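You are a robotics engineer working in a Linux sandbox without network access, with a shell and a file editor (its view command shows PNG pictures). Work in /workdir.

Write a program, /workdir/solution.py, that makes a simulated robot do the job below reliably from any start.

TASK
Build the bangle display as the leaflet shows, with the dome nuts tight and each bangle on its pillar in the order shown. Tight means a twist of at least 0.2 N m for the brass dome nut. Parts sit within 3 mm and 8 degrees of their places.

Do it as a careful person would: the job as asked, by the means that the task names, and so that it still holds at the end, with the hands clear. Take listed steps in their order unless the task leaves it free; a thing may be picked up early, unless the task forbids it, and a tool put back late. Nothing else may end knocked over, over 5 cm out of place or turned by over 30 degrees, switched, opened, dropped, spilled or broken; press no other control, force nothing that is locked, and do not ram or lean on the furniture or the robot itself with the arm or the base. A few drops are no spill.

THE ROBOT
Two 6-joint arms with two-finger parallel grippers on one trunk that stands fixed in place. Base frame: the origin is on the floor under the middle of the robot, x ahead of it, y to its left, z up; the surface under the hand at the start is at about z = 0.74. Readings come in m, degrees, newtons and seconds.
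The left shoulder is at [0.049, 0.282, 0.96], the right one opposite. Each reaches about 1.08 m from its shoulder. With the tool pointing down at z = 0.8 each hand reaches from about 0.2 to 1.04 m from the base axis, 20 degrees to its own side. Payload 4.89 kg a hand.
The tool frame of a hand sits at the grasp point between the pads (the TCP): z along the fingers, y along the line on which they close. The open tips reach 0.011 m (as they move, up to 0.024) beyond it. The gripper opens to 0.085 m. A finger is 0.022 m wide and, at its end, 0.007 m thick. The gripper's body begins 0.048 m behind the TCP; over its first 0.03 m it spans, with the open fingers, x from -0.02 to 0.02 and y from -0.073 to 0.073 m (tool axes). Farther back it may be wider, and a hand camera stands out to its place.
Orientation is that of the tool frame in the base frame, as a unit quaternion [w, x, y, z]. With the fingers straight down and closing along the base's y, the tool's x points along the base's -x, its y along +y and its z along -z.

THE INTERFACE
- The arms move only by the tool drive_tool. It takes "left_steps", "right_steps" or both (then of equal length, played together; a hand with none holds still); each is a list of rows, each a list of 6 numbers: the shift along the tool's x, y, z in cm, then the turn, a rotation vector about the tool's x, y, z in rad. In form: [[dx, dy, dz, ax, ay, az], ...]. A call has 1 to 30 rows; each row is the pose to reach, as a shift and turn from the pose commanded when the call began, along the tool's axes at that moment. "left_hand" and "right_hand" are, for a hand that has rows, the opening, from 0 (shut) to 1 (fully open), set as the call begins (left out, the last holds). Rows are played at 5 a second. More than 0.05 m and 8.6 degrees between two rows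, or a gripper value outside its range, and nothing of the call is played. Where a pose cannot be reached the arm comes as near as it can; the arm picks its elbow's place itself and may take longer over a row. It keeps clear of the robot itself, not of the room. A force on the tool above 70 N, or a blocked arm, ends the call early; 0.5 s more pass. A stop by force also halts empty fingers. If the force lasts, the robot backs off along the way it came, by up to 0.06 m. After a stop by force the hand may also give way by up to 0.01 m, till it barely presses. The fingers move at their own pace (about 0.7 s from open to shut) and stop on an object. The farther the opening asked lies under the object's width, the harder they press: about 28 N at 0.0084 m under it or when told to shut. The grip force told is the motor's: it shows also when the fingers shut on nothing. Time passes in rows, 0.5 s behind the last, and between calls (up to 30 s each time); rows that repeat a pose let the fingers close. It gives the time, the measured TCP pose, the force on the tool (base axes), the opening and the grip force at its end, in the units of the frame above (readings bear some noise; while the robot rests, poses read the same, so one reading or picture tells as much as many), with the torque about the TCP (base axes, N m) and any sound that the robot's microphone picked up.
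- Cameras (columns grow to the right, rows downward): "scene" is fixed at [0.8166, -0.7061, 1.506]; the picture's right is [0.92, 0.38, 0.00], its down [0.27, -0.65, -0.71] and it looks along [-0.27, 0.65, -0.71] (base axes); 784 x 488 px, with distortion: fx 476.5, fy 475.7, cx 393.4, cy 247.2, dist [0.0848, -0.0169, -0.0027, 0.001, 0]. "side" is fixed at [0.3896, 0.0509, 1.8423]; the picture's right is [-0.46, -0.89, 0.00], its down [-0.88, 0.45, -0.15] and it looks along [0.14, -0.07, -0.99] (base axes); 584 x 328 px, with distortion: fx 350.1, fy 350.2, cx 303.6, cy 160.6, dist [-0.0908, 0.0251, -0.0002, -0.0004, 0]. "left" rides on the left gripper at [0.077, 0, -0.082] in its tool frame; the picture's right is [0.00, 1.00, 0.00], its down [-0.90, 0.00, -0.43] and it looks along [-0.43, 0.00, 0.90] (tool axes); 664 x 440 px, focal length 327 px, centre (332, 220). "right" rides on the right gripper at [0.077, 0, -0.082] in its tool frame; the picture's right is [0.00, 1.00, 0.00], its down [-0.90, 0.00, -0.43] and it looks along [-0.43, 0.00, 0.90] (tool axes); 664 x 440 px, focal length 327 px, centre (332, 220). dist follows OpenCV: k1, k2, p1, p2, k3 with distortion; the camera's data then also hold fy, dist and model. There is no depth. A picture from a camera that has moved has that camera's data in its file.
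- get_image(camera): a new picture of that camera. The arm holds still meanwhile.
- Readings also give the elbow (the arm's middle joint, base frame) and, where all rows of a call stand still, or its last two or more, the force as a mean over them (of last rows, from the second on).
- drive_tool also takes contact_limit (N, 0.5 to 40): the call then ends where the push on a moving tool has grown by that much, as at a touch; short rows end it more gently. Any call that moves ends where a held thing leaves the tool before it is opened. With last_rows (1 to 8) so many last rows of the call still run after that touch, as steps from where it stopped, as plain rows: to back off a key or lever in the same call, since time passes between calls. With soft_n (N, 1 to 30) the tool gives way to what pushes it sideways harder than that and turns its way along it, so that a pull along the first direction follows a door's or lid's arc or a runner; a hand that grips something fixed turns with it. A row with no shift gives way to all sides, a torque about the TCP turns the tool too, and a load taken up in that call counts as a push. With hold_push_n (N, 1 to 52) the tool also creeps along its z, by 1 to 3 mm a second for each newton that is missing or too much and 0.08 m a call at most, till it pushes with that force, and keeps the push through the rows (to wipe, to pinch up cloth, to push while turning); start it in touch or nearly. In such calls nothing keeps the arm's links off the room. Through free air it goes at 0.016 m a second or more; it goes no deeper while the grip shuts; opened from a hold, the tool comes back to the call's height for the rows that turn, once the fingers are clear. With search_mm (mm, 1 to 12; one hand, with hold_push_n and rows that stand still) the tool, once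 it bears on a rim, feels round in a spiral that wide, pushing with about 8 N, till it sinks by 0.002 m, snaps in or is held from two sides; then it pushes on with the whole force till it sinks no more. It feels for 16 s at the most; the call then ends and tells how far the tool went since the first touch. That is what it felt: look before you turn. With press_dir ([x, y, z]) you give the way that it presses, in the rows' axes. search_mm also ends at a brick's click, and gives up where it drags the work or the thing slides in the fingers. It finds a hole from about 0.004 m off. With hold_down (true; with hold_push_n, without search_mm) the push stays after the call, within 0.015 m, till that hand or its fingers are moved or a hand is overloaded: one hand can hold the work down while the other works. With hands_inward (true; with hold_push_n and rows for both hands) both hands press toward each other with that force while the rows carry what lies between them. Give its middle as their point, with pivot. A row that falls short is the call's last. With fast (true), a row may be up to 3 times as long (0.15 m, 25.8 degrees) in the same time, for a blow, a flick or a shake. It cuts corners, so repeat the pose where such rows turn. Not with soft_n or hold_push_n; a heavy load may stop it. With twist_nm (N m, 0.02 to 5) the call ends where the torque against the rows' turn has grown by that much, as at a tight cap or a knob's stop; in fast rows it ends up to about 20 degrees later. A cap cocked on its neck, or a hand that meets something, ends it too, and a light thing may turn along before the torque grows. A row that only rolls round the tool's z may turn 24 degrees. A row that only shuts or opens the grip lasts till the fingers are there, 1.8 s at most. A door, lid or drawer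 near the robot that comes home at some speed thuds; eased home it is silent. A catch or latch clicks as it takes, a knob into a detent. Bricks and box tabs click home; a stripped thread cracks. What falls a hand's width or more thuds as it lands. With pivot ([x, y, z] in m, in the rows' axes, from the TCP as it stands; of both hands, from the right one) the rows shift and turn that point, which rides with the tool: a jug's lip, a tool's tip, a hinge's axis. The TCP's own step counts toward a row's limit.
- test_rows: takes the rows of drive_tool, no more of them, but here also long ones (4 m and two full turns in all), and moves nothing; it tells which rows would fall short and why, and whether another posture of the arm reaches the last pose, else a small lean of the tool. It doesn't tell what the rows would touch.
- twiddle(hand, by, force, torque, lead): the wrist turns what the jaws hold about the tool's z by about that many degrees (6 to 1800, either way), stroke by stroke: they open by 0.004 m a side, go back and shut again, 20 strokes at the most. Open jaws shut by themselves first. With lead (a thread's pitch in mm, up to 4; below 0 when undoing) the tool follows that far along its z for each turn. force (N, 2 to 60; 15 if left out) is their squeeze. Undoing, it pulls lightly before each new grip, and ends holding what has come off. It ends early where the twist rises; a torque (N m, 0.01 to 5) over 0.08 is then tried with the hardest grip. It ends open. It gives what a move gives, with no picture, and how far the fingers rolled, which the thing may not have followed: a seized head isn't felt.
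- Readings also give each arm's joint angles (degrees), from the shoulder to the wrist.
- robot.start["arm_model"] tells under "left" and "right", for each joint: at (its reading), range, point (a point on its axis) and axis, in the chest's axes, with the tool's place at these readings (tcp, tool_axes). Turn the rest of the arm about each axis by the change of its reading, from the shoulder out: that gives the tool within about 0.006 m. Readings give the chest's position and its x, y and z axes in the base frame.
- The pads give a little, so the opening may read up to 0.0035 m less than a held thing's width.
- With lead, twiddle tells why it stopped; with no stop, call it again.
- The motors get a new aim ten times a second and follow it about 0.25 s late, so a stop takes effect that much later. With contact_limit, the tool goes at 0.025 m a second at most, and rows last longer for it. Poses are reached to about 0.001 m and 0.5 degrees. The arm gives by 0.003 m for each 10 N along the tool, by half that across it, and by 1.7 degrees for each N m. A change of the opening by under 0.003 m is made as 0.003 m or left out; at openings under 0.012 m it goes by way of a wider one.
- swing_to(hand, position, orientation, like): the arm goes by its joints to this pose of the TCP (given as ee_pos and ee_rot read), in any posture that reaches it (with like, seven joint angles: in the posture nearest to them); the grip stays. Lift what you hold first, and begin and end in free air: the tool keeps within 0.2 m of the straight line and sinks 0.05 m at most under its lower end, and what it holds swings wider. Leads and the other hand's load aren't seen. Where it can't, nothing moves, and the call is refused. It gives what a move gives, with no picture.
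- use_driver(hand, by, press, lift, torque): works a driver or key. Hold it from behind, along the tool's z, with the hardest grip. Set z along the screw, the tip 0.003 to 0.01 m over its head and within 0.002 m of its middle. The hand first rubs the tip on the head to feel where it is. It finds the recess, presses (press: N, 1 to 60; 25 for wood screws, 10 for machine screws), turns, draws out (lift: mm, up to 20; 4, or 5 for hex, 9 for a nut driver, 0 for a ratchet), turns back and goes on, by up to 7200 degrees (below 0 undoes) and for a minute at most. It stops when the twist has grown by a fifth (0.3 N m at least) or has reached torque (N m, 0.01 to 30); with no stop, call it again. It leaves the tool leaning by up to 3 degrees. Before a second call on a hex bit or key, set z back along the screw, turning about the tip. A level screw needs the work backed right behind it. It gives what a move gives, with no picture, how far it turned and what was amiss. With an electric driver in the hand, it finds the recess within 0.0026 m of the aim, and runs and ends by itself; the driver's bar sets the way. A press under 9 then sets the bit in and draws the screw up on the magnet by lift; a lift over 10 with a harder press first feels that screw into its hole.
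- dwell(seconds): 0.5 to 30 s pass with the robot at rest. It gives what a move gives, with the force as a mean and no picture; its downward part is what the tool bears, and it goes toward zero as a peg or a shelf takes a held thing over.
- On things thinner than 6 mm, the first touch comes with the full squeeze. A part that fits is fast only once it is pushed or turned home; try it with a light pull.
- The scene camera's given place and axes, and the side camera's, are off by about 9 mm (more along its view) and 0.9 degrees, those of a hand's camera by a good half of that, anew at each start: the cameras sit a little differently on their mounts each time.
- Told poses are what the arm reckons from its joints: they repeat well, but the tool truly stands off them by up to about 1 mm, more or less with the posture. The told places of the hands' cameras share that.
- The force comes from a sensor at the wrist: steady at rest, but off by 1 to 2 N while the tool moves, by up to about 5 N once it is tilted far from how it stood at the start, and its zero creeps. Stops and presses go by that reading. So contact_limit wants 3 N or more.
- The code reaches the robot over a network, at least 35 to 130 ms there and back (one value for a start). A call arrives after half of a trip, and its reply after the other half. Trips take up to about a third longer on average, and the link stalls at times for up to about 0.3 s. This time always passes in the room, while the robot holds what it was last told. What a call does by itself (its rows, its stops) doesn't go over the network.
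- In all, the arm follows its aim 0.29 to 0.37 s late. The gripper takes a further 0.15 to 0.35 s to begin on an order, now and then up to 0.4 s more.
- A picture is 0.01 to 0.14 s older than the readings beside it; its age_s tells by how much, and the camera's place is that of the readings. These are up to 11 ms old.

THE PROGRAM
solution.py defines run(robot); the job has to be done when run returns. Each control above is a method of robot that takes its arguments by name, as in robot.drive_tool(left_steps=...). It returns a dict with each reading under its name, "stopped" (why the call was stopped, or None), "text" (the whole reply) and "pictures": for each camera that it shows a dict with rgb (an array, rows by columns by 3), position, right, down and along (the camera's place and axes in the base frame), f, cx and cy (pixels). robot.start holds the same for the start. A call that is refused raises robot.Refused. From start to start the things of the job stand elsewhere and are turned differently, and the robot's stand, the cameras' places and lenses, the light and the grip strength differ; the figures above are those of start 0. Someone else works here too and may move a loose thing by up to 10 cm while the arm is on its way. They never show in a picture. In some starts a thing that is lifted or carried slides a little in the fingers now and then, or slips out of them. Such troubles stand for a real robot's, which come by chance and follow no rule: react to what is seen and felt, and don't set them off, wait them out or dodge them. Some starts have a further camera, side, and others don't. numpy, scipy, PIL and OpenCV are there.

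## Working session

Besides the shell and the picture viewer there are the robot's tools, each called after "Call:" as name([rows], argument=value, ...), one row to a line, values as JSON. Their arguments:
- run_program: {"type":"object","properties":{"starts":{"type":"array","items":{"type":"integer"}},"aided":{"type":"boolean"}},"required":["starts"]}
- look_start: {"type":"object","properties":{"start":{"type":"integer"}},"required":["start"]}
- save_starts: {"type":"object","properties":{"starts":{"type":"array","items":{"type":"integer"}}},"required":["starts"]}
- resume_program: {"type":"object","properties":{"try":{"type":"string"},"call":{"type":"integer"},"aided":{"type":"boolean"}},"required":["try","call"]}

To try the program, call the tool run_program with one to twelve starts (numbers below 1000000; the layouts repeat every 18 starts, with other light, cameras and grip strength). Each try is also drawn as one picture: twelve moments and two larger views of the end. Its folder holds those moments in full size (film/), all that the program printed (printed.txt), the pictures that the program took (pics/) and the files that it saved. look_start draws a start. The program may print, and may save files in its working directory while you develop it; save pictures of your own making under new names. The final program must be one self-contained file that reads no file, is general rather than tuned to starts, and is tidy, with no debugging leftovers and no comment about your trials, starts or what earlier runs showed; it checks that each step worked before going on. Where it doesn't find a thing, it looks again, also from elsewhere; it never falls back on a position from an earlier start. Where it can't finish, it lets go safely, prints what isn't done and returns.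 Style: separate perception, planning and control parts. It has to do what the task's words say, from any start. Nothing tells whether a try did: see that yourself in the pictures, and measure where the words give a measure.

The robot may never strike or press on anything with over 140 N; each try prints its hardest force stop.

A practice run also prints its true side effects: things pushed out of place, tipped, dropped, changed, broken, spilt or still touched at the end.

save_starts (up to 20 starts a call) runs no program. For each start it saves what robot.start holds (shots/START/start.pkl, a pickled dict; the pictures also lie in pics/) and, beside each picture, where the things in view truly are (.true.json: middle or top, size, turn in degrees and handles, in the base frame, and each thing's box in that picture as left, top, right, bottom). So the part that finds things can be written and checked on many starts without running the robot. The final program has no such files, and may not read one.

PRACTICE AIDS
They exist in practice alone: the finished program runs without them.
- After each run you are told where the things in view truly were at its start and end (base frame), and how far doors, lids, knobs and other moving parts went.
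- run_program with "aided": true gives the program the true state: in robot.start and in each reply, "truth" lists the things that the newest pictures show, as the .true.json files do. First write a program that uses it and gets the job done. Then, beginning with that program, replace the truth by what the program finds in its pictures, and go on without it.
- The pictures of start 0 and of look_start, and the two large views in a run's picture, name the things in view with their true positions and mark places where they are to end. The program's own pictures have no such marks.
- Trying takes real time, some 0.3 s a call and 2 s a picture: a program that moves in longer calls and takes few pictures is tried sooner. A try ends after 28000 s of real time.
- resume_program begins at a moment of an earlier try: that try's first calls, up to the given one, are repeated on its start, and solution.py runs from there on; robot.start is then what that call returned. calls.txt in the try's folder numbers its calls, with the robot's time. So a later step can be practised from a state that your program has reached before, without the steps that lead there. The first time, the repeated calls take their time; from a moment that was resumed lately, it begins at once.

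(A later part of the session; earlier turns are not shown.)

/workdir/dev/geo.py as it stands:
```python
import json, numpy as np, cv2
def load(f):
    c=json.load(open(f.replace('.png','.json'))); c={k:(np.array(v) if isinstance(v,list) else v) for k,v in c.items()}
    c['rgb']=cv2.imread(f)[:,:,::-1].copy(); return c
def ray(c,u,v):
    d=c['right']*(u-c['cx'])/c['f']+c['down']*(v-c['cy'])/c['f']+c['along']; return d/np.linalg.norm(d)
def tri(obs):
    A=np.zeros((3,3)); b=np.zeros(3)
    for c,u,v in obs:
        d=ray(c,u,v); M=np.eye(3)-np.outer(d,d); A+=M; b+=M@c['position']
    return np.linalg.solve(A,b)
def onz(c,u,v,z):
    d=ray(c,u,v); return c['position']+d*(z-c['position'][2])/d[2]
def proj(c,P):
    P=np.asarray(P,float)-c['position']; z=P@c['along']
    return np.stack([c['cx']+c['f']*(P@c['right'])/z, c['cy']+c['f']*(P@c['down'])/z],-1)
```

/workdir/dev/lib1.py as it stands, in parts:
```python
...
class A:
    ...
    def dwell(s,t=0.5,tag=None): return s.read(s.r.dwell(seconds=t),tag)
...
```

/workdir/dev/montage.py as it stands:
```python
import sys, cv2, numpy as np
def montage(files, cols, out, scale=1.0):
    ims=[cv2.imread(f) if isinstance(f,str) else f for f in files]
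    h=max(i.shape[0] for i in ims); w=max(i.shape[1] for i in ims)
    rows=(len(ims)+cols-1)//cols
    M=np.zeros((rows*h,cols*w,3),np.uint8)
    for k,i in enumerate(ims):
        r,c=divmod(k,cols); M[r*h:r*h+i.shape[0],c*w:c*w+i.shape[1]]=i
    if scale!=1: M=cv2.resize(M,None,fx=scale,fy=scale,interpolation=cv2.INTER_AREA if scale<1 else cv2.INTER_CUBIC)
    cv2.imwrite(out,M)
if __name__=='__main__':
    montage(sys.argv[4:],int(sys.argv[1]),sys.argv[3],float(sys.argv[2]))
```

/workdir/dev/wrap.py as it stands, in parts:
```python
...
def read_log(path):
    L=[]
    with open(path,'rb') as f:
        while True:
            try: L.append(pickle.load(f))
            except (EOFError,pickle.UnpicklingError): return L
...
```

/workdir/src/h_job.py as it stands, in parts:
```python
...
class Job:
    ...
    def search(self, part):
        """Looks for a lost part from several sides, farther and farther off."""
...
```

Call:
run_program(starts=[1,2,3,4,5,6,8,9,10,11,12,13], aided=true)

```text
start 1: the program ran to its end; ended at 1268 s after 600 calls; force stops 0; side effects: none; picture: runs/017_start1/film.png
truly, at the start (base frame, m): oak display base middle [0.612, 0.02, 0.789], turned -90.0 degrees; cream velvet pillar middle [0.57, -0.393, 0.771], turned 171.0 degrees; cream velvet pillar middle [0.759, -0.204, 0.771], turned -94.0 degrees; cream velvet pillar middle [0.684, -0.208, 0.771], turned 76.0 degrees; black display bangle middle [0.797, 0.295, 0.745], turned 146.0 degrees; tan display bangle middle [0.794, -0.314, 0.745], turned -2.0 degrees; red display bangle middle [0.467, 0.261, 0.745], turned 18.0 degrees; brown studded display bangle middle [0.504, -0.279, 0.745], turned -47.0 degrees; pink glitter display bangle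 middle [0.668, 0.25, 0.745], turned 91.0 degrees; silver glitter display bangle middle [0.576, 0.368, 0.745], turned -64.0 degrees; blue display bangle middle [0.564, 0.243, 0.745], turned -95.0 degrees; green display bangle middle [0.464, 0.388, 0.745], turned -82.0 degrees; purple display bangle middle [0.463, -0.098, 0.745], turned 14.0 degrees; black sign post middle [0.734, -0.004, 0.827], turned -97.0 degrees; black sign post middle [0.727, -0.058, 0.827], turned -97.0 degrees; header sign middle [0.807, 0.036, 0.765], turned 97.0 degrees
truly, at the end (base frame, m): oak display base middle [0.61, 0.02, 0.789], turned -90.0 degrees; cream velvet pillar middle [0.594, -0.081, 0.793], turned 172.0 degrees; cream velvet pillar middle [0.594, 0.119, 0.793], turned -91.0 degrees; cream velvet pillar middle [0.594, 0.019, 0.793], turned 76.0 degrees; black display bangle middle [0.594, 0.119, 0.767], turned 156.0 degrees; tan display bangle middle [0.593, 0.119, 0.778], turned -178.0 degrees; red display bangle middle [0.594, 0.12, 0.789], turned -157.0 degrees; brown studded display bangle middle [0.595, 0.019, 0.767], turned 156.0 degrees; pink glitter display bangle middle [0.595, 0.021, 0.778], turned -179.0 degrees; silver glitter display bangle middle [0.594, 0.02, 0.789], turned -154.0 degrees; blue display bangle middle [0.594, -0.08, 0.767], turned 153.0 degrees; green display bangle middle [0.595, -0.081, 0.778], turned -174.0 degrees; purple display bangle middle [0.594, -0.08, 0.789], turned -155.0 degrees; black sign post middle [0.656, 0.071, 0.829], turned -96.0 degrees; black sign post middle [0.656, -0.03, 0.83], turned -97.0 degrees; header sign middle [0.657, 0.021, 0.922], turned 90.0 degrees
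Trying again: the pillar is not between the fingers.
Trying again: the pillar is not where it was.
Trying again: the silver bangle could not be lined up.
calls 600 t 1268.1 cpu 49

start 2: the program ran to its end; ended at 1243 s after 604 calls; force stops 0; side effects: none; picture: runs/017_start2/film.png
truly, at the start (base frame, m): oak display base middle [0.616, -0.09, 0.789], turned -89.0 degrees; cream velvet pillar middle [0.698, -0.337, 0.771], turned -101.0 degrees; cream velvet pillar middle [0.475, -0.268, 0.771], turned 144.0 degrees; cream velvet pillar middle [0.901, -0.242, 0.771], turned -13.0 degrees; black display bangle middle [0.757, 0.26, 0.745], turned -179.0 degrees; tan display bangle middle [0.8, -0.453, 0.745], turned -28.0 degrees; red display bangle middle [0.5, 0.156, 0.745], turned 165.0 degrees; brown studded display bangle middle [0.575, -0.47, 0.745], turned 57.0 degrees; pink glitter display bangle middle [0.787, 0.158, 0.745], turned -90.0 degrees; silver glitter display bangle middle [0.601, 0.281, 0.745], turned 1.0 degrees; blue display bangle middle [0.618, 0.15, 0.745], turned 29.0 degrees; green display bangle middle [0.474, 0.249, 0.745], turned 89.0 degrees; purple display bangle middle [0.589, -0.325, 0.745], turned -61.0 degrees; black sign post middle [0.75, -0.155, 0.827], turned -86.0 degrees; black sign post middle [0.754, -0.209, 0.827], turned -86.0 degrees; header sign middle [0.767, 0.009, 0.765], turned -118.0 degrees
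truly, at the end (base frame, m): oak display base middle [0.614, -0.09, 0.789], turned -90.0 degrees; cream velvet pillar middle [0.597, -0.189, 0.793], turned -101.0 degrees; cream velvet pillar middle [0.597, -0.09, 0.793], turned 145.0 degrees; cream velvet pillar middle [0.597, 0.011, 0.793], turned -13.0 degrees; black display bangle middle [0.597, 0.01, 0.767], turned 157.0 degrees; tan display bangle middle [0.596, 0.01, 0.778], turned 179.0 degrees; red display bangle middle [0.597, 0.01, 0.789], turned -153.0 degrees; brown studded display bangle middle [0.596, -0.09, 0.767], turned 157.0 degrees; pink glitter display bangle middle [0.598, -0.089, 0.778], turned 179.0 degrees; silver glitter display bangle middle [0.598, -0.089, 0.789], turned -156.0 degrees; blue display bangle middle [0.599, -0.189, 0.767], turned 159.0 degrees; green display bangle middle [0.598, -0.188, 0.778], turned 180.0 degrees; purple display bangle middle [0.597, -0.19, 0.789], turned -156.0 degrees; black sign post middle [0.659, -0.04, 0.829], turned -78.0 degrees; black sign post middle [0.66, -0.14, 0.829], turned -86.0 degrees; header sign middle [0.66, -0.089, 0.922], turned -90.0 degrees
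calls 604 t 1243.2 cpu 43

start 3: the program ran to its end; ended at 1322 s after 703 calls; force stops 0; side effects: none; picture: runs/017_start3/film.png
truly, at the start (base frame, m): oak display base middle [0.712, -0.08, 0.789], turned -90.0 degrees; cream velvet pillar middle [0.542, -0.2, 0.771], turned -87.0 degrees; cream velvet pillar middle [0.696, -0.324, 0.771], turned -103.0 degrees; cream velvet pillar middle [0.828, -0.31, 0.771], turned 92.0 degrees; black display bangle middle [0.904, 0.232, 0.745], turned 21.0 degrees; tan display bangle middle [0.895, -0.436, 0.745], turned 35.0 degrees; red display bangle middle [0.554, 0.042, 0.745], turned 40.0 degrees; brown studded display bangle middle [0.574, -0.283, 0.745], turned 169.0 degrees; pink glitter display bangle middle [0.758, 0.148, 0.745], turned 138.0 degrees; silver glitter display bangle middle [0.681, 0.259, 0.745], turned -69.0 degrees; blue display bangle middle [0.602, 0.14, 0.745], turned -3.0 degrees; green display bangle middle [0.573, 0.27, 0.745], turned 121.0 degrees; purple display bangle middle [0.611, -0.423, 0.745], turned 122.0 degrees; black sign post middle [0.875, -0.18, 0.827], turned -78.0 degrees; black sign post middle [0.887, -0.233, 0.827], turned -78.0 degrees; header sign middle [0.86, 0.044, 0.765], turned 107.0 degrees
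truly, at the end (base frame, m): oak display base middle [0.711, -0.081, 0.789], turned -90.0 degrees; cream velvet pillar middle [0.695, 0.018, 0.793], turned -86.0 degrees; cream velvet pillar middle [0.695, -0.182, 0.793], turned -102.0 degrees; cream velvet pillar middle [0.695, -0.081, 0.793], turned 92.0 degrees; black display bangle middle [0.694, 0.019, 0.767], turned 155.0 degrees; tan display bangle middle [0.693, 0.017, 0.778], turned -179.0 degrees; red display bangle middle [0.695, 0.018, 0.789], turned -154.0 degrees; brown studded display bangle middle [0.696, -0.083, 0.767], turned 158.0 degrees; pink glitter display bangle middle [0.695, -0.08, 0.778], turned -179.0 degrees; silver glitter display bangle middle [0.694, -0.081, 0.789], turned -156.0 degrees; blue display bangle middle [0.696, -0.181, 0.767], turned 156.0 degrees; green display bangle middle [0.695, -0.181, 0.778], turned -178.0 degrees; purple display bangle middle [0.696, -0.181, 0.789], turned -155.0 degrees; black sign post middle [0.757, -0.031, 0.829], turned -78.0 degrees; black sign post middle [0.757, -0.131, 0.829], turned -78.0 degrees; header sign middle [0.757, -0.081, 0.922], turned 91.0 degrees
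Trying again: the pillar is not between the fingers.
Trying again: the pillar is not where it was.
calls 703 t 1321.5 cpu 49

start 4: the program ran to its end; ended at 1146 s after 536 calls; force stops 0; side effects: none; picture: runs/017_start4/film.png
truly, at the start (base frame, m): oak display base middle [0.711, -0.021, 0.789], turned -90.0 degrees; cream velvet pillar middle [0.594, -0.22, 0.771], turned 65.0 degrees; cream velvet pillar middle [0.748, -0.255, 0.771], turned -118.0 degrees; cream velvet pillar middle [0.93, -0.353, 0.771], turned 140.0 degrees; black display bangle middle [0.85, 0.07, 0.745], turned -166.0 degrees; tan display bangle middle [0.832, -0.413, 0.745], turned -133.0 degrees; red display bangle middle [0.561, 0.27, 0.745], turned -39.0 degrees; brown studded display bangle middle [0.592, -0.397, 0.745], turned 81.0 degrees; pink glitter display bangle middle [0.876, 0.238, 0.745], turned -100.0 degrees; silver glitter display bangle middle [0.74, 0.337, 0.745], turned -117.0 degrees; blue display bangle middle [0.712, 0.203, 0.745], turned -35.0 degrees; green display bangle middle [0.565, 0.113, 0.745], turned -119.0 degrees; purple display bangle middle [0.701, -0.392, 0.745], turned 138.0 degrees; black sign post middle [0.842, -0.142, 0.827], turned -95.0 degrees; black sign post middle [0.838, -0.196, 0.827], turned -95.0 degrees; header sign middle [0.914, -0.146, 0.765], turned 79.0 degrees
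truly, at the end (base frame, m): oak display base middle [0.709, -0.019, 0.789], turned -90.0 degrees; cream velvet pillar middle [0.693, 0.081, 0.793], turned 66.0 degrees; cream velvet pillar middle [0.693, -0.019, 0.793], turned -118.0 degrees; cream velvet pillar middle [0.693, -0.119, 0.793], turned 140.0 degrees; black display bangle middle [0.694, 0.08, 0.767], turned 161.0 degrees; tan display bangle middle [0.694, 0.081, 0.778], turned 179.0 degrees; red display bangle middle [0.693, 0.079, 0.789], turned -156.0 degrees; brown studded display bangle middle [0.693, -0.018, 0.767], turned 158.0 degrees; pink glitter display bangle middle [0.694, -0.02, 0.778], turned 180.0 degrees; silver glitter display bangle middle [0.694, -0.02, 0.789], turned -157.0 degrees; blue display bangle middle [0.693, -0.119, 0.767], turned 158.0 degrees; green display bangle middle [0.695, -0.119, 0.778], turned -177.0 degrees; purple display bangle middle [0.694, -0.117, 0.789], turned -155.0 degrees; black sign post middle [0.755, 0.031, 0.829], turned -95.0 degrees; black sign post middle [0.755, -0.069, 0.829], turned -95.0 degrees; header sign middle [0.755, -0.019, 0.922], turned 90.0 degrees
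calls 536 t 1145.9 cpu 41

start 5: the program ran to its end; ended at 1179 s after 564 calls; force stops 0; side effects: none; picture: runs/017_start5/film.png
truly, at the start (base frame, m): oak display base middle [0.588, 0.025, 0.789], turned -89.0 degrees; cream velvet pillar middle [0.782, -0.199, 0.771], turned 127.0 degrees; cream velvet pillar middle [0.644, -0.233, 0.771], turned 129.0 degrees; cream velvet pillar middle [0.565, -0.376, 0.771], turned -162.0 degrees; black display bangle middle [0.846, 0.333, 0.745], turned 176.0 degrees; tan display bangle middle [0.725, -0.372, 0.745], turned 178.0 degrees; red display bangle middle [0.473, 0.245, 0.745], turned 152.0 degrees; brown studded display bangle middle [0.456, -0.244, 0.745], turned -22.0 degrees; pink glitter display bangle middle [0.742, 0.257, 0.745], turned 28.0 degrees; silver glitter display bangle middle [0.663, 0.388, 0.745], turned -83.0 degrees; blue display bangle middle [0.603, 0.256, 0.745], turned -113.0 degrees; green display bangle middle [0.528, 0.37, 0.745], turned -138.0 degrees; purple display bangle middle [0.453, -0.06, 0.745], turned 14.0 degrees; black sign post middle [0.745, -0.048, 0.827], turned -79.0 degrees; black sign post middle [0.756, -0.101, 0.827], turned -79.0 degrees; header sign middle [0.783, 0.076, 0.765], turned -73.0 degrees
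truly, at the end (base frame, m): oak display base middle [0.586, 0.025, 0.789], turned -90.0 degrees; cream velvet pillar middle [0.569, 0.126, 0.793], turned 127.0 degrees; cream velvet pillar middle [0.569, 0.025, 0.793], turned 129.0 degrees; cream velvet pillar middle [0.57, -0.075, 0.793], turned -161.0 degrees; black display bangle middle [0.569, 0.129, 0.767], turned 161.0 degrees; tan display bangle middle [0.568, 0.128, 0.778], turned -172.0 degrees; red display bangle middle [0.569, 0.125, 0.789], turned -158.0 degrees; brown studded display bangle middle [0.571, 0.025, 0.767], turned 154.0 degrees; pink glitter display bangle middle [0.572, 0.026, 0.778], turned 179.0 degrees; silver glitter display bangle middle [0.571, 0.026, 0.789], turned -155.0 degrees; blue display bangle middle [0.57, -0.075, 0.767], turned 156.0 degrees; green display bangle middle [0.57, -0.074, 0.778], turned -180.0 degrees; purple display bangle middle [0.57, -0.074, 0.789], turned -155.0 degrees; black sign post middle [0.631, 0.076, 0.829], turned -78.0 degrees; black sign post middle [0.632, -0.024, 0.829], turned -79.0 degrees; header sign middle [0.632, 0.026, 0.922], turned -90.0 degrees
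calls 564 t 1178.9 cpu 48

start 6: the program ran to its end; ended at 1215 s after 543 calls; force stops 0; side effects: none; picture: runs/017_start6/film.png
truly, at the start (base frame, m): oak display base middle [0.607, 0.155, 0.789], turned -87.0 degrees; cream velvet pillar middle [0.493, -0.109, 0.771], turned 178.0 degrees; cream velvet pillar middle [0.586, -0.092, 0.771], turned -117.0 degrees; cream velvet pillar middle [0.825, -0.187, 0.771], turned 99.0 degrees; black display bangle middle [0.884, 0.419, 0.745], turned 134.0 degrees; tan display bangle middle [0.724, -0.278, 0.745], turned 140.0 degrees; red display bangle middle [0.443, 0.284, 0.745], turned 41.0 degrees; brown studded display bangle middle [0.608, -0.213, 0.745], turned 22.0 degrees; pink glitter display bangle middle [0.758, 0.333, 0.745], turned -30.0 degrees; silver glitter display bangle middle [0.591, 0.483, 0.745], turned 27.0 degrees; blue display bangle middle [0.661, 0.371, 0.745], turned 92.0 degrees; green display bangle middle [0.478, 0.474, 0.745], turned -55.0 degrees; purple display bangle middle [0.722, -0.116, 0.745], turned -119.0 degrees; black sign post middle [0.729, 0.025, 0.827], turned -98.0 degrees; black sign post middle [0.721, -0.029, 0.827], turned -98.0 degrees; header sign middle [0.751, 0.148, 0.765], turned -111.0 degrees
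truly, at the end (base frame, m): oak display base middle [0.605, 0.155, 0.789], turned -87.0 degrees; cream velvet pillar middle [0.588, 0.155, 0.793], turned -179.0 degrees; cream velvet pillar middle [0.583, 0.254, 0.793], turned -115.0 degrees; cream velvet pillar middle [0.593, 0.054, 0.793], turned 103.0 degrees; black display bangle middle [0.583, 0.253, 0.767], turned 157.0 degrees; tan display bangle middle [0.584, 0.254, 0.778], turned 180.0 degrees; red display bangle middle [0.583, 0.254, 0.789], turned -151.0 degrees; brown studded display bangle middle [0.589, 0.154, 0.767], turned 160.0 degrees; pink glitter display bangle middle [0.588, 0.154, 0.778], turned 179.0 degrees; silver glitter display bangle middle [0.588, 0.154, 0.789], turned -153.0 degrees; blue display bangle middle [0.595, 0.054, 0.767], turned 158.0 degrees; green display bangle middle [0.594, 0.054, 0.778], turned -179.0 degrees; purple display bangle middle [0.594, 0.054, 0.789], turned -151.0 degrees; black sign post middle [0.648, 0.207, 0.829], turned -95.0 degrees; black sign post middle [0.653, 0.107, 0.829], turned -96.0 degrees; header sign middle [0.651, 0.158, 0.922], turned -87.0 degrees
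calls 543 t 1214.5 cpu 44

start 8: the program ran to its end; ended at 1261 s after 607 calls; force stops 0; side effects: none; picture: runs/017_start8/film.png
truly, at the start (base frame, m): oak display base middle [0.762, -0.03, 0.789], turned -90.0 degrees; cream velvet pillar middle [0.607, -0.207, 0.771], turned -108.0 degrees; cream velvet pillar middle [0.898, -0.251, 0.771], turned 71.0 degrees; cream velvet pillar middle [0.809, -0.27, 0.771], turned -173.0 degrees; black display bangle middle [0.923, 0.304, 0.745], turned 50.0 degrees; tan display bangle middle [0.967, -0.361, 0.745], turned -38.0 degrees; red display bangle middle [0.758, 0.194, 0.745], turned -37.0 degrees; brown studded display bangle middle [0.659, -0.448, 0.745], turned 88.0 degrees; pink glitter display bangle middle [0.865, 0.198, 0.745], turned 93.0 degrees; silver glitter display bangle middle [0.616, 0.238, 0.745], turned -131.0 degrees; blue display bangle middle [0.813, 0.315, 0.745], turned -16.0 degrees; green display bangle middle [0.609, 0.121, 0.745], turned -54.0 degrees; purple display bangle middle [0.712, -0.291, 0.745], turned 46.0 degrees; black sign post middle [0.905, -0.122, 0.827], turned -72.0 degrees; black sign post middle [0.922, -0.173, 0.827], turned -72.0 degrees; header sign middle [0.953, 0.125, 0.765], turned 80.0 degrees
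truly, at the end (base frame, m): oak display base middle [0.759, -0.03, 0.789], turned -90.0 degrees; cream velvet pillar middle [0.742, 0.07, 0.793], turned -107.0 degrees; cream velvet pillar middle [0.742, -0.029, 0.793], turned 75.0 degrees; cream velvet pillar middle [0.742, -0.13, 0.793], turned -173.0 degrees; black display bangle middle [0.744, 0.07, 0.767], turned 156.0 degrees; tan display bangle middle [0.741, 0.07, 0.778], turned 177.0 degrees; red display bangle middle [0.744, 0.069, 0.789], turned -156.0 degrees; brown studded display bangle middle [0.742, -0.03, 0.767], turned 153.0 degrees; pink glitter display bangle middle [0.744, -0.029, 0.778], turned 178.0 degrees; silver glitter display bangle middle [0.742, -0.03, 0.789], turned -156.0 degrees; blue display bangle middle [0.742, -0.13, 0.767], turned 152.0 degrees; green display bangle middle [0.74, -0.13, 0.778], turned 177.0 degrees; purple display bangle middle [0.742, -0.13, 0.789], turned -154.0 degrees; black sign post middle [0.804, 0.019, 0.829], turned -79.0 degrees; black sign post middle [0.804, -0.08, 0.829], turned -72.0 degrees; header sign middle [0.805, -0.03, 0.922], turned 90.0 degrees
calls 607 t 1261.3 cpu 50

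start 9: the program ran to its end; ended at 1222 s after 563 calls; force stops 0; side effects: none; picture: runs/017_start9/film.png
truly, at the start (base frame, m): oak display base middle [0.649, -0.125, 0.789], turned -83.0 degrees; cream velvet pillar middle [0.509, -0.29, 0.771], turned -20.0 degrees; cream velvet pillar middle [0.842, -0.245, 0.771], turned 130.0 degrees; cream velvet pillar middle [0.499, -0.19, 0.771], turned 65.0 degrees; black display bangle middle [0.619, 0.195, 0.745], turned 89.0 degrees; tan display bangle middle [0.738, -0.401, 0.745], turned 117.0 degrees; red display bangle middle [0.518, 0.119, 0.745], turned 64.0 degrees; brown studded display bangle middle [0.513, -0.432, 0.745], turned -20.0 degrees; pink glitter display bangle middle [0.858, 0.176, 0.745], turned -97.0 degrees; silver glitter display bangle middle [0.727, 0.327, 0.745], turned -61.0 degrees; blue display bangle middle [0.76, 0.192, 0.745], turned 91.0 degrees; green display bangle middle [0.604, 0.327, 0.745], turned -32.0 degrees; purple display bangle middle [0.626, -0.399, 0.745], turned 145.0 degrees; black sign post middle [0.79, -0.082, 0.827], turned -81.0 degrees; black sign post middle [0.798, -0.135, 0.827], turned -81.0 degrees; header sign middle [0.701, 0.092, 0.765], turned -166.0 degrees
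truly, at the end (base frame, m): oak display base middle [0.648, -0.125, 0.789], turned -83.0 degrees; cream velvet pillar middle [0.645, -0.227, 0.793], turned -20.0 degrees; cream velvet pillar middle [0.633, -0.127, 0.793], turned 129.0 degrees; cream velvet pillar middle [0.62, -0.028, 0.793], turned 65.0 degrees; black display bangle middle [0.621, -0.029, 0.767], turned 162.0 degrees; tan display bangle middle [0.622, -0.028, 0.778], turned -173.0 degrees; red display bangle middle [0.62, -0.028, 0.789], turned -148.0 degrees; brown studded display bangle middle [0.632, -0.128, 0.767], turned 164.0 degrees; pink glitter display bangle middle [0.633, -0.128, 0.778], turned -171.0 degrees; silver glitter display bangle middle [0.631, -0.127, 0.789], turned -150.0 degrees; blue display bangle middle [0.644, -0.225, 0.767], turned 161.0 degrees; green display bangle middle [0.645, -0.227, 0.778], turned -172.0 degrees; purple display bangle middle [0.645, -0.227, 0.789], turned -147.0 degrees; black sign post middle [0.688, -0.07, 0.829], turned -82.0 degrees; black sign post middle [0.7, -0.17, 0.829], turned -82.0 degrees; header sign middle [0.694, -0.121, 0.922], turned 97.0 degrees
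calls 563 t 1222.3 cpu 45

start 10: the program ran to its end; ended at 1210 s after 565 calls; force stops 0; side effects: none; picture: runs/017_start10/film.png
truly, at the start (base frame, m): oak display base middle [0.764, 0.038, 0.789], turned -91.0 degrees; cream velvet pillar middle [0.581, -0.188, 0.771], turned 115.0 degrees; cream velvet pillar middle [0.641, -0.063, 0.771], turned 114.0 degrees; cream velvet pillar middle [0.587, -0.297, 0.771], turned 127.0 degrees; black display bangle middle [1.02, 0.319, 0.745], turned 72.0 degrees; tan display bangle middle [0.952, -0.246, 0.745], turned -92.0 degrees; red display bangle middle [0.639, 0.292, 0.745], turned -168.0 degrees; brown studded display bangle middle [0.781, -0.182, 0.745], turned 99.0 degrees; pink glitter display bangle middle [0.9, 0.268, 0.745], turned -150.0 degrees; silver glitter display bangle middle [0.74, 0.254, 0.745], turned 6.0 degrees; blue display bangle middle [0.63, 0.125, 0.745], turned 93.0 degrees; green display bangle middle [0.747, 0.36, 0.745], turned -107.0 degrees; purple display bangle middle [0.729, -0.312, 0.745], turned 80.0 degrees; black sign post middle [0.884, -0.081, 0.827], turned -100.0 degrees; black sign post middle [0.875, -0.134, 0.827], turned -100.0 degrees; header sign middle [0.893, 0.062, 0.765], turned -81.0 degrees
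truly, at the end (base frame, m): oak display base middle [0.763, 0.039, 0.789], turned -91.0 degrees; cream velvet pillar middle [0.746, 0.039, 0.793], turned 114.0 degrees; cream velvet pillar middle [0.747, 0.139, 0.793], turned 113.0 degrees; cream velvet pillar middle [0.745, -0.06, 0.793], turned 127.0 degrees; black display bangle middle [0.748, 0.138, 0.767], turned 157.0 degrees; tan display bangle middle [0.749, 0.14, 0.778], turned 175.0 degrees; red display bangle middle [0.748, 0.138, 0.789], turned -157.0 degrees; brown studded display bangle middle [0.746, 0.039, 0.767], turned 155.0 degrees; pink glitter display bangle middle [0.748, 0.039, 0.778], turned 179.0 degrees; silver glitter display bangle middle [0.747, 0.039, 0.789], turned -156.0 degrees; blue display bangle middle [0.746, -0.061, 0.767], turned 154.0 degrees; green display bangle middle [0.746, -0.061, 0.778], turned 175.0 degrees; purple display bangle middle [0.746, -0.059, 0.789], turned -157.0 degrees; black sign post middle [0.809, 0.088, 0.829], turned -123.0 degrees; black sign post middle [0.808, -0.012, 0.829], turned -100.0 degrees; header sign middle [0.809, 0.038, 0.922], turned -91.0 degrees
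Trying again: the pillar is not where it was.
calls 565 t 1210.3 cpu 46

start 11: the program ran to its end; ended at 1209 s after 539 calls; force stops 0; side effects: none; picture: runs/017_start11/film.png
truly, at the start (base frame, m): oak display base middle [0.576, 0.064, 0.789], turned -89.0 degrees; cream velvet pillar middle [0.418, -0.126, 0.771], turned 82.0 degrees; cream velvet pillar middle [0.574, -0.194, 0.771], turned 36.0 degrees; cream velvet pillar middle [0.694, -0.172, 0.771], turned -15.0 degrees; black display bangle middle [0.744, 0.42, 0.745], turned -17.0 degrees; tan display bangle middle [0.793, -0.164, 0.745], turned 14.0 degrees; red display bangle middle [0.448, 0.329, 0.745], turned 76.0 degrees; brown studded display bangle middle [0.44, -0.297, 0.745], turned 98.0 degrees; pink glitter display bangle middle [0.71, 0.304, 0.745], turned -75.0 degrees; silver glitter display bangle middle [0.614, 0.458, 0.745], turned -5.0 degrees; blue display bangle middle [0.6, 0.332, 0.745], turned -149.0 degrees; green display bangle middle [0.513, 0.442, 0.745], turned 137.0 degrees; purple display bangle middle [0.577, -0.31, 0.745], turned -142.0 degrees; black sign post middle [0.687, 0.014, 0.827], turned -72.0 degrees; black sign post middle [0.704, -0.037, 0.827], turned -72.0 degrees; header sign middle [0.709, 0.154, 0.765], turned -71.0 degrees
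truly, at the end (base frame, m): oak display base middle [0.574, 0.064, 0.789], turned -88.0 degrees; cream velvet pillar middle [0.554, 0.164, 0.793], turned 83.0 degrees; cream velvet pillar middle [0.561, -0.035, 0.793], turned 38.0 degrees; cream velvet pillar middle [0.558, 0.065, 0.793], turned -13.0 degrees; black display bangle middle [0.555, 0.163, 0.767], turned 159.0 degrees; tan display bangle middle [0.557, 0.163, 0.778], turned -175.0 degrees; red display bangle middle [0.555, 0.164, 0.789], turned -153.0 degrees; brown studded display bangle middle [0.559, 0.064, 0.767], turned 154.0 degrees; pink glitter display bangle middle [0.559, 0.063, 0.778], turned -177.0 degrees; silver glitter display bangle middle [0.558, 0.063, 0.789], turned -153.0 degrees; blue display bangle middle [0.561, -0.037, 0.767], turned 158.0 degrees; green display bangle middle [0.56, -0.036, 0.778], turned 179.0 degrees; purple display bangle middle [0.563, -0.035, 0.789], turned -153.0 degrees; black sign post middle [0.618, 0.116, 0.829], turned -71.0 degrees; black sign post middle [0.622, 0.016, 0.829], turned -70.0 degrees; header sign middle [0.621, 0.065, 0.922], turned -88.0 degrees
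calls 539 t 1208.9 cpu 44

start 12: the program ran to its end; ended at 1198 s after 542 calls; force stops 0; side effects: none; picture: runs/017_start12/film.png
truly, at the start (base frame, m): oak display base middle [0.73, -0.025, 0.789], turned -90.0 degrees; cream velvet pillar middle [0.53, -0.229, 0.771], turned 35.0 degrees; cream velvet pillar middle [0.571, -0.42, 0.771], turned 108.0 degrees; cream velvet pillar middle [0.977, -0.338, 0.771], turned -173.0 degrees; black display bangle middle [0.962, 0.282, 0.745], turned -5.0 degrees; tan display bangle middle [0.682, -0.352, 0.745], turned 77.0 degrees; red display bangle middle [0.595, 0.07, 0.745], turned 124.0 degrees; brown studded display bangle middle [0.864, -0.359, 0.745], turned 179.0 degrees; pink glitter display bangle middle [0.852, 0.243, 0.745], turned 91.0 degrees; silver glitter display bangle middle [0.585, 0.232, 0.745], turned -3.0 degrees; blue display bangle middle [0.728, 0.204, 0.745], turned -108.0 degrees; green display bangle middle [0.581, 0.329, 0.745], turned -12.0 degrees; purple display bangle middle [0.804, -0.256, 0.745], turned 156.0 degrees; black sign post middle [0.842, -0.118, 0.827], turned -90.0 degrees; black sign post middle [0.842, -0.172, 0.827], turned -90.0 degrees; header sign middle [0.894, 0.075, 0.765], turned -107.0 degrees
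truly, at the end (base frame, m): oak display base middle [0.727, -0.024, 0.789], turned -90.0 degrees; cream velvet pillar middle [0.711, 0.076, 0.793], turned 34.0 degrees; cream velvet pillar middle [0.71, -0.123, 0.793], turned 107.0 degrees; cream velvet pillar middle [0.711, -0.024, 0.793], turned -173.0 degrees; black display bangle middle [0.713, 0.077, 0.767], turned 152.0 degrees; tan display bangle middle [0.71, 0.078, 0.778], turned -178.0 degrees; red display bangle middle [0.713, 0.076, 0.789], turned -155.0 degrees; brown studded display bangle middle [0.712, -0.025, 0.767], turned 155.0 degrees; pink glitter display bangle middle [0.712, -0.023, 0.778], turned 177.0 degrees; silver glitter display bangle middle [0.712, -0.023, 0.789], turned -156.0 degrees; blue display bangle middle [0.711, -0.124, 0.767], turned 156.0 degrees; green display bangle middle [0.711, -0.124, 0.778], turned 178.0 degrees; purple display bangle middle [0.71, -0.123, 0.789], turned -154.0 degrees; black sign post middle [0.773, 0.026, 0.829], turned -91.0 degrees; black sign post middle [0.773, -0.074, 0.829], turned -90.0 degrees; header sign middle [0.774, -0.024, 0.922], turned -91.0 degrees
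calls 542 t 1198.3 cpu 45

start 13: the program ran to its end; ended at 358 s after 163 calls; force stops 0; side effects: stand nut0 on the floor; picture: runs/017_start13/film.png
truly, at the start (base frame, m): oak display base middle [0.586, 0.033, 0.789], turned -88.0 degrees; cream velvet pillar middle [0.726, -0.391, 0.771], turned -171.0 degrees; cream velvet pillar middle [0.447, -0.059, 0.771], turned -6.0 degrees; cream velvet pillar middle [0.714, 0.105, 0.771], turned 75.0 degrees; black display bangle middle [0.824, 0.368, 0.745], turned 178.0 degrees; tan display bangle middle [0.886, -0.254, 0.745], turned 34.0 degrees; red display bangle middle [0.443, 0.164, 0.745], turned 133.0 degrees; brown studded display bangle middle [0.522, -0.232, 0.745], turned 67.0 degrees; pink glitter display bangle middle [0.711, 0.267, 0.745], turned -44.0 degrees; silver glitter display bangle middle [0.588, 0.362, 0.745], turned -9.0 degrees; blue display bangle middle [0.602, 0.26, 0.745], turned -118.0 degrees; green display bangle middle [0.472, 0.3, 0.745], turned 98.0 degrees; purple display bangle middle [0.679, -0.243, 0.745], turned -13.0 degrees; black sign post middle [0.739, -0.08, 0.827], turned -88.0 degrees; black sign post middle [0.741, -0.134, 0.827], turned -88.0 degrees; header sign middle [0.806, 0.189, 0.765], turned -93.0 degrees
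truly, at the end (base frame, m): oak display base middle [0.585, 0.033, 0.789], turned -88.0 degrees; cream velvet pillar middle [0.573, -0.069, 0.793], turned -169.0 degrees; cream velvet pillar middle [0.569, 0.032, 0.793], turned -5.0 degrees; cream velvet pillar middle [0.565, 0.132, 0.793], turned 77.0 degrees; black display bangle middle [0.824, 0.368, 0.745], turned 178.0 degrees; tan display bangle middle [0.886, -0.254, 0.745], turned 34.0 degrees; red display bangle middle [0.443, 0.164, 0.745], turned 133.0 degrees; brown studded display bangle middle [0.522, -0.232, 0.745], turned 67.0 degrees; pink glitter display bangle middle [0.711, 0.267, 0.745], turned -44.0 degrees; silver glitter display bangle middle [0.588, 0.362, 0.745], turned -9.0 degrees; blue display bangle middle [0.602, 0.26, 0.745], turned -118.0 degrees; green display bangle middle [0.472, 0.3, 0.745], turned 98.0 degrees; purple display bangle middle [0.679, -0.243, 0.745], turned -13.0 degrees; black sign post middle [0.739, -0.08, 0.827], turned -88.0 degrees; black sign post middle [0.741, -0.134, 0.827], turned -88.0 degrees; header sign middle [0.806, 0.189, 0.765], turned -93.0 degrees
Trying again: the dome nut slipped out of the fingers.
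Trying again: the dome nut is not to be seen.
Trying again: the dome nut is not to be seen.
Trying again: the dome nut is not to be seen.
Trying again: the dome nut is not to be seen.
Trying again: the dome nut is not to be seen.
Trying again: the dome nut is not to be seen.
Stopped: the dome nut is not to be seen. Not done: set the left dome nut, set the middle dome nut, set the right dome nut, tighten the left dome nut, tighten the middle dome nut, tighten the right dome nut, put on the black bangle, put on the brown bangle, put on the blue bangle, put on the tan bangle, put on the pink bangle, put on the green bangle, put on the red bangle, put on the silver bangle, put on the purple bangle, set the left post, set the right post, set the header sign.
calls 163 t 358.4 cpu 26
```

```bash
cd /workdir; ls runs/017_start13 runs/017_start13/film; awk '/mount dome/{f=1} f' runs/017_start13/trace.txt | cut -c1-170 | head -16; grep -n "" runs/017_start13/calls.txt | sed -n '108,126p' | cut -c1-250; grep -h "!!" runs/017_start*/trace.txt | cut -c1-150 | head -40
```

```text
runs/017_start13:
calls.txt
film
film.png
log.pkl
pics
printed.txt
solution.py
trace.txt

runs/017_start13/film:
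00_0s.png
01_21s.png
02_43s.png
03_68s.png
04_92s.png
05_126s.png
06_149s.png
07_175s.png
08_212s.png
09_263s.png
10_313s.png
11_358s.png
 110  237.9 === mount dome nut [-100.  -16.   91.    0.]
 110  237.9 plan left [450.5  22.6 766.9   0.    0.    0. ] [565.4 132.2 857.9   2.2   0.    0. ] 5.7 clutter 
 113  248.7 cand dome nut [([450.7, 22.8], 0.67)]
 113  248.7   fit dome nut sup 0.96/50 d [-0.  -0.2 -0. ] [450.7  22.6 740.   -0. ]
 113  248.7 plan left [450.7  22.6 766.9  -0.    0.    0. ] [565.4 132.2 857.9   2.2   0.    0. ] 4.7 clutter 125
 115  256.3   creep False [-1.5 -0.3 -0.4] z 766.5 F [0.6 0.7 0.6]
 116  256.3   fit dome nut sup 0.87/86 d [ 0.2  0.3 -0. ] [450.9  23.  740.   -0. ]
 117  257.8   fingers 18.6 27.9 F [-0.1  0.7  0.7]
 118  259.8 !! stopped in row 7 (left hand): the held thing left the tool; the commanded pose is now the measured one ['heard=thud']
 118  259.8 !! free the dome nut slipped out of the fingers
 119  261.2 !! None ['heard=thud, thud, thud']
 119  261.2   fingers 23.9 23.7 F [0. 0. 0.]
 120  262.9 === mount dome nut [-100.  -16.   91.    0.]
 120  262.9 !! search dome nut [469.   41.3 862.7  -0.1]
 124  268.9 cand dome nut []
 126  274.5 cand dome nut [([739.2, -14.5], 0.64), ([683.2, -14.5], 0.62)]
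108:108 236.2 s drive_tool
109:109 237.9 s drive_tool
110:110 238.0 s get_image
111:111 243.3 s drive_tool
112:112 248.7 s drive_tool
113:113 248.7 s get_image
114:114 251.0 s drive_tool
115:115 256.3 s drive_tool
116:116 256.4 s get_image
117:117 257.8 s drive_tool
118:118 259.8 s drive_tool
119:119 261.2 s drive_tool
120:120 262.9 s drive_tool
121:121 265.2 s drive_tool
122:122 265.3 s get_image
123:123 268.9 s drive_tool
124:124 268.9 s get_image
125:125 274.5 s drive_tool
126:126 274.6 s get_image
  53  127.4 !! free the pillar is not between the fingers
  57  133.1 !! free the pillar is not where it was
  59  136.3 !! search pillar [ 759.2 -204.1  740.    -0. ]
 494 1053.9 !! free the silver bangle could not be lined up
 498 1068.8 !! search silver bangle [575.9 369.  740.8 -65.9]
 599 1263.1 !! free None
  52  128.3 !! free the pillar is not where it was
  54  131.5 !! search pillar [640.8 -63.3 740.    0. ]
 564 1205.1 !! free None
 538 1203.9 !! free None
 541 1192.8 !! free None
 118  259.8 !! stopped in row 7 (left hand): the held thing left the tool; the commanded pose is now the measured one ['heard=thud']
 118  259.8 !! free the dome nut slipped out of the fingers
 119  261.2 !! None ['heard=thud, thud, thud']
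 120  262.9 !! search dome nut [469.   41.3 862.7  -0.1]
 126  274.5 !! free the dome nut is not to be seen
 126  274.5 !! search dome nut [469.   41.3 862.7  -0.1]
 132  287.5 !! free the dome nut is not to be seen
 132  287.5 !! search dome nut [469.   41.3 862.7  -0.1]
 138  300.5 !! free the dome nut is not to be seen
 138  300.5 !! search dome nut [469.   41.3 862.7  -0.1]
 144  313.3 !! free the dome nut is not to be seen
 144  313.3 !! search dome nut [469.   41.3 862.7  -0.1]
 150  327.3 !! free the dome nut is not to be seen
 150  327.3 !! search dome nut [469.   41.3 862.7  -0.1]
 156  340.7 !! free the dome nut is not to be seen
 156  340.7 !! search dome nut [469.   41.3 862.7  -0.1]
 162  353.7 !! free None
 603 1237.7 !! free None
  53  124.3 !! free the pillar is not between the fingers
  57  129.6 !! free the pillar is not where it was
  59  132.7 !! search pillar [ 541.3 -199.8  740.     0. ]
 702 1315.9 !! free None
 535 1140.6 !! free None
 563 1173.9 !! free None
 542 1209.8 !! free None
 606 1255.7 !! free None
 562 1216.5 !! free None
```

View /workdir/runs/017_start13/film.png

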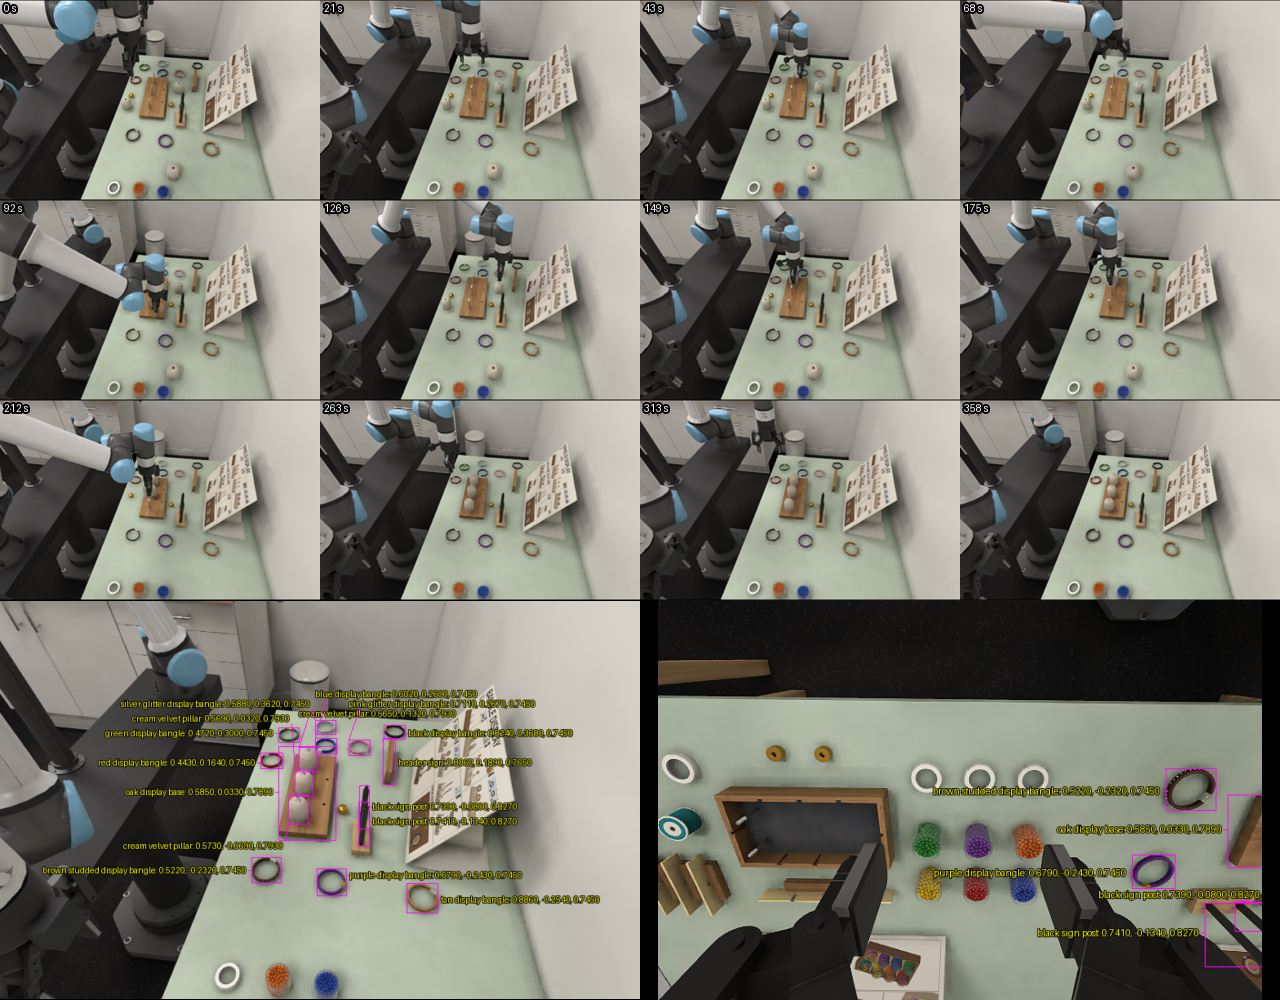

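```bash
cd /workdir && cat > dev/slides.py <<'F'
import re,sys,glob
import numpy as np
for f in sorted(glob.glob(f'/workdir/runs/{sys.argv[1]}*/trace.txt')):
    cur=''; k=0; out=[]
    for l in open(f):
        if '=== mount' in l: cur=re.search(r'mount (.*?) \[',l)[1]; k+=1; j=0
        if 'inhand' in l:
            j+=1
            v=np.array(re.search(r'\[(.*)\]',l)[1].split(),float)
            if np.abs(v[:3]).max()>2.6 or abs(v[-1])>2: out.append(f'  {l.split()[0]} #{k} {cur} look{j} {l.split()[4]} {v}')
    print(f.split('/')[-2]); print('\n'.join(out))
F
python3 dev/slides.py 017 | grep -v '^$'; grep -h "left the tool" runs/01[456]*/trace.txt; grep -c "mount" runs/014*/trace.txt; awk '/mount dome/{f=1} f' runs/014_start0/trace.txt | cut -c1-150 | head -24
```

```text
017_start1
  374 #10 brown bangle look3 0.75/52 [-0.8  0.4  1.4 -2.8]
  444 #14 green bangle look1 0.93/214 [-0.   0.1 -5.6  0.1]
017_start10
  428 #12 pink bangle look3 0.81/43 [-2.6  1.1  3.3 -4.8]
  483 #15 silver bangle look3 0.87/91 [-0.1 -0.4 11.5 -0.1]
017_start11
  121 #4 dome nut look1 0.94/47 [-1.3 -0.   0.5 -2.3]
  320 #7 black bangle look4 0.90/48 [-1.6  0.1  1.  -2.4]
  408 #12 green bangle look3 0.85/54 [-0.7 -0.4  2.  -4.9]
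017_start12
  325 #8 brown bangle look1 0.80/199 [ 0.9  0.2 -3.5  0. ]
  350 #9 blue bangle look3 0.84/64 [-0.6  0.4  0.3 -3.9]
  362 #10 tan bangle look1 0.81/198 [ 0.1  0.3 -3.4  0. ]
  462 #15 purple bangle look1 0.82/198 [ 0.5  0.2 -3.3  0. ]
  467 #15 purple bangle look3 0.75/36 [-1.6 -1.1 -1.4  3.8]
017_start13
  82 #2 pillar look3 0.75/197 [ 1.3  0.1 -1.3 -2.1]
017_start2
  106 #2 pillar look3 0.78/190 [-1.5 -0.2  1.3  2.6]
  175 #5 dome nut look1 0.98/50 [-2.7 -0.1  0.2 -0. ]
017_start3
  233 #5 pillar look3 0.71/180 [ 1.  -0.1 -0.7 -2.1]
  300 #7 dome nut look2 0.94/51 [-0.   0.   0.1 -2.8]
  595 #15 red bangle look3 0.84/63 [-0.4 -0.3  2.1  2.4]
017_start4
017_start5
  127 #5 dome nut look1 0.93/55 [-1.4  0.2  1.1  3.3]
  460 #14 silver bangle look3 0.81/108 [-1.1  0.8 10.7 -7.1]
017_start6
  424 #12 green bangle look3 0.82/72 [-0.5 -0.3  1.6 -4.7]
017_start8
  219 #6 dome nut look6 0.98/47 [ 0.2 -0.   3.7 -0. ]
  402 #8 brown bangle look3 0.86/50 [-0.7  0.  -0.5  2.6]
  426 #9 blue bangle look3 0.82/74 [-0.2  0.2 -0.5 -4.8]
017_start9
  351 #9 blue bangle look3 0.83/65 [-0.4  0.2  2.8 -0. ]
  387 #11 pink bangle look3 0.95/58 [-0.6  0.3  0.5 -2.7]
  433 #13 red bangle look3 0.82/78 [-1.1  0.8  8.7 -4.7]
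  474 #15 purple bangle look3 0.87/62 [-0.   0.1  0.2 -3.2]
 115  234.1 !! stopped in row 6 (right hand): the held thing left the tool; the commanded pose is now the measured one []
runs/014_start0/trace.txt:13
runs/014_start3/trace.txt:8
runs/014_start7/trace.txt:13
 132  284.2 === mount dome nut None [-100.  -16.   91.    0.]
 132  284.2 plan left [467.5  46.6 766.9 -60.    0.    0. ] [608.4 119.4 857.9 -55.8   0.    0. ] 5.2 clutter 
 133  289.7 !! None ["right joints allow a turn about the tool's z of=[210.0, -130.0]"]
 134  294.8 !! None ["left joints allow a turn about the tool's z of=[140.0, -200.0]"]
 135  294.8 !! None ['taken=']
 135  294.8 cand dome nut [([469.7, 46.8], 0.64), ([509.7, -5.2], 0.58)]
 135  294.8   fit dome nut sup 0.94/47 d [-0.61 -1.03 -0.    0.  ] [469.   45.8 740.    0. ]
 135  294.8 plan left [469.   45.8 766.9 -60.    0.    0. ] [608.4 119.4 857.9 -55.8   0.    0. ] 5.0 clutter 75
 136  296.6 !! None ["left joints allow a turn about the tool's z of=[140.0, -200.0]"]
 137  301.9 !! None ["left joints allow a turn about the tool's z of=[140.0, -200.0]"]
 137  301.9   creep False [-0.4  0.1  0.3] z 767.2 F [-0.3 -0.3 -0.2]
 138  301.9 !! None ['taken=']
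 138  301.9   fit dome nut sup 0.88/78 d [ 0.3  -0.82 -0.   -0.  ] [469.4  44.9 740.   -0. ]
 139  303.6 !! None ["left joints allow a turn about the tool's z of=[140.0, -200.0]"]
 140  304.4 !! None ["left joints allow a turn about the tool's z of=[140.0, -200.0]"]
 141  305.4 !! None ["left joints allow a turn about the tool's z of=[140.0, -200.0]"]
 141  305.4   settle [-0.3 -0.1  0.3  0.3  0.1 -0.1]
 142  306.9 !! None ["left joints allow a turn about the tool's z of=[140.0, -200.0]"]
 142  306.9   fingers 18.6 28.1 F [ 0.3 -0.1  0. ]
 143  310.6 !! None ["left joints allow a turn about the tool's z of=[130.0, -210.0]"]
 144  310.6 !! None ['taken=']
 144  310.6   inhand sup 0.89/46 [-0.96  0.06  1.39 -0.01  0.06 -0.  ]
 144  310.6   fit base sup 0.97/221 d [ 1.79  2.14 -0.   -0.11] [620.7  16.8 740.  -93.4]
 145  312.2 !! None ["left joints allow a turn about the tool's z of=[130.0, -210.0]"]
```

```bash
cd /workdir && cat > dev/t.py <<'F'
from data import *
for run,n in (('017_start13',118),('016_start0',115)):
    L=wrap.read_log(f'/workdir/runs/{run}/log.pkl')
    for k in (n-1,n):
        name,kw,r=L[k]; side='left' if 'left_steps' in kw else 'right'
        print(k,np.round(np.array(kw[side+'_steps'])[:9,:3],1).tolist())
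        print('   ',{a[len(side)+1:]:b for a,b in r.items() if a.startswith(side) and 'joint' not in a and 'elbow' not in a},r['time'])
F
python3 dev/t.py
```

```text
117 [[0.0, 0.0, 0.0]]
    {'ee_pos': [0.4491, 0.0224, 0.7662], 'ee_rot': [0.002, 0.001, 1.0, 0.0], 'ft_force': [-0.1, 0.7, 0.7], 'mean force': [0.1, 0.48, 0.52], 'ft_torque': [-0.09, 0.03, 0.02], 'opening': 0.0279, 'grip_force': 27.1} 257.8
118 [[-0.0, -0.0, -1.4], [-0.0, -0.0, -4.1], [-0.0, -0.0, -8.2], [-0.0, -0.0, -10.9], [-0.0, -0.0, -12.3], [-1.0, 0.9, -12.3], [-2.9, 2.7, -12.3], [-5.8, 5.5, -12.3], [-8.6, 8.2, -12.3]]
    {'ee_pos': [0.4689, 0.0414, 0.8893], 'ee_rot': [0.001, 0.001, 1.0, -0.001], 'ft_force': [0.4, 0.3, -0.2], 'ft_torque': [-0.06, 0.06, -0.01], 'opening': 0.0189, 'grip_force': 0.1} 259.8
114 [[-0.0, 0.0, 0.0]]
    {'ee_pos': [0.4668, 0.0468, 0.7657], 'ee_rot': [0.002, -0.381, 0.925, 0.0], 'ft_force': [0.1, 0.3, 0.4], 'mean force': [0.14, 0.16, 0.35], 'ft_torque': [-0.02, 0.03, 0.01], 'opening': 0.0276, 'grip_force': 23.0} 232.4
115 [[-0.0, -0.0, -1.4], [-0.0, -0.0, -4.1], [-0.0, -0.0, -8.2], [-0.0, -0.0, -11.0], [-0.0, -0.0, -12.3], [-1.3, -0.4, -12.3], [-3.8, -1.2, -12.3], [-7.6, -2.4, -12.3], [-11.5, -3.6, -12.3]]
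    {'ee_pos': [0.4731, 0.0506, 0.8891], 'ee_rot': [0.002, -0.381, 0.925, 0.0], 'ft_force': [0.2, -0.1, -0.4], 'ft_torque': [0.01, 0.02, -0.01], 'opening': 0.0187, 'grip_force': 0.0} 234.1
```

```bash
cd /workdir && cat > solution.py <<'F'
def run(robot):
    def show(tag, r):
        print(tag, r["time"], r["stopped"], r["left_ee_pos"], r["left_opening"], r["left_grip_force"], r.get("heard"))
    show("start", robot.start | {"stopped": None})
    show("shut", robot.drive_tool(left_steps=[[0, 0, 0, 0, 0, 0]], left_hand=0.0))
    robot.get_image(camera="left")
    rows = [[0, 0, -1.4], [0, 0, -4.1], [0, 0, -8.2], [0, 0, -10.9], [0, 0, -12.3], [-1.0, 0.9, -12.3], [-2.9, 2.7, -12.3], [-5.8, 5.5, -12.3]]
    show("lift", robot.drive_tool(left_steps=[r + [0, 0, 0] for r in rows]))
    robot.get_image(camera="left")
    show("dwell", robot.dwell(seconds=1))
F
```

```text
(no output)
```

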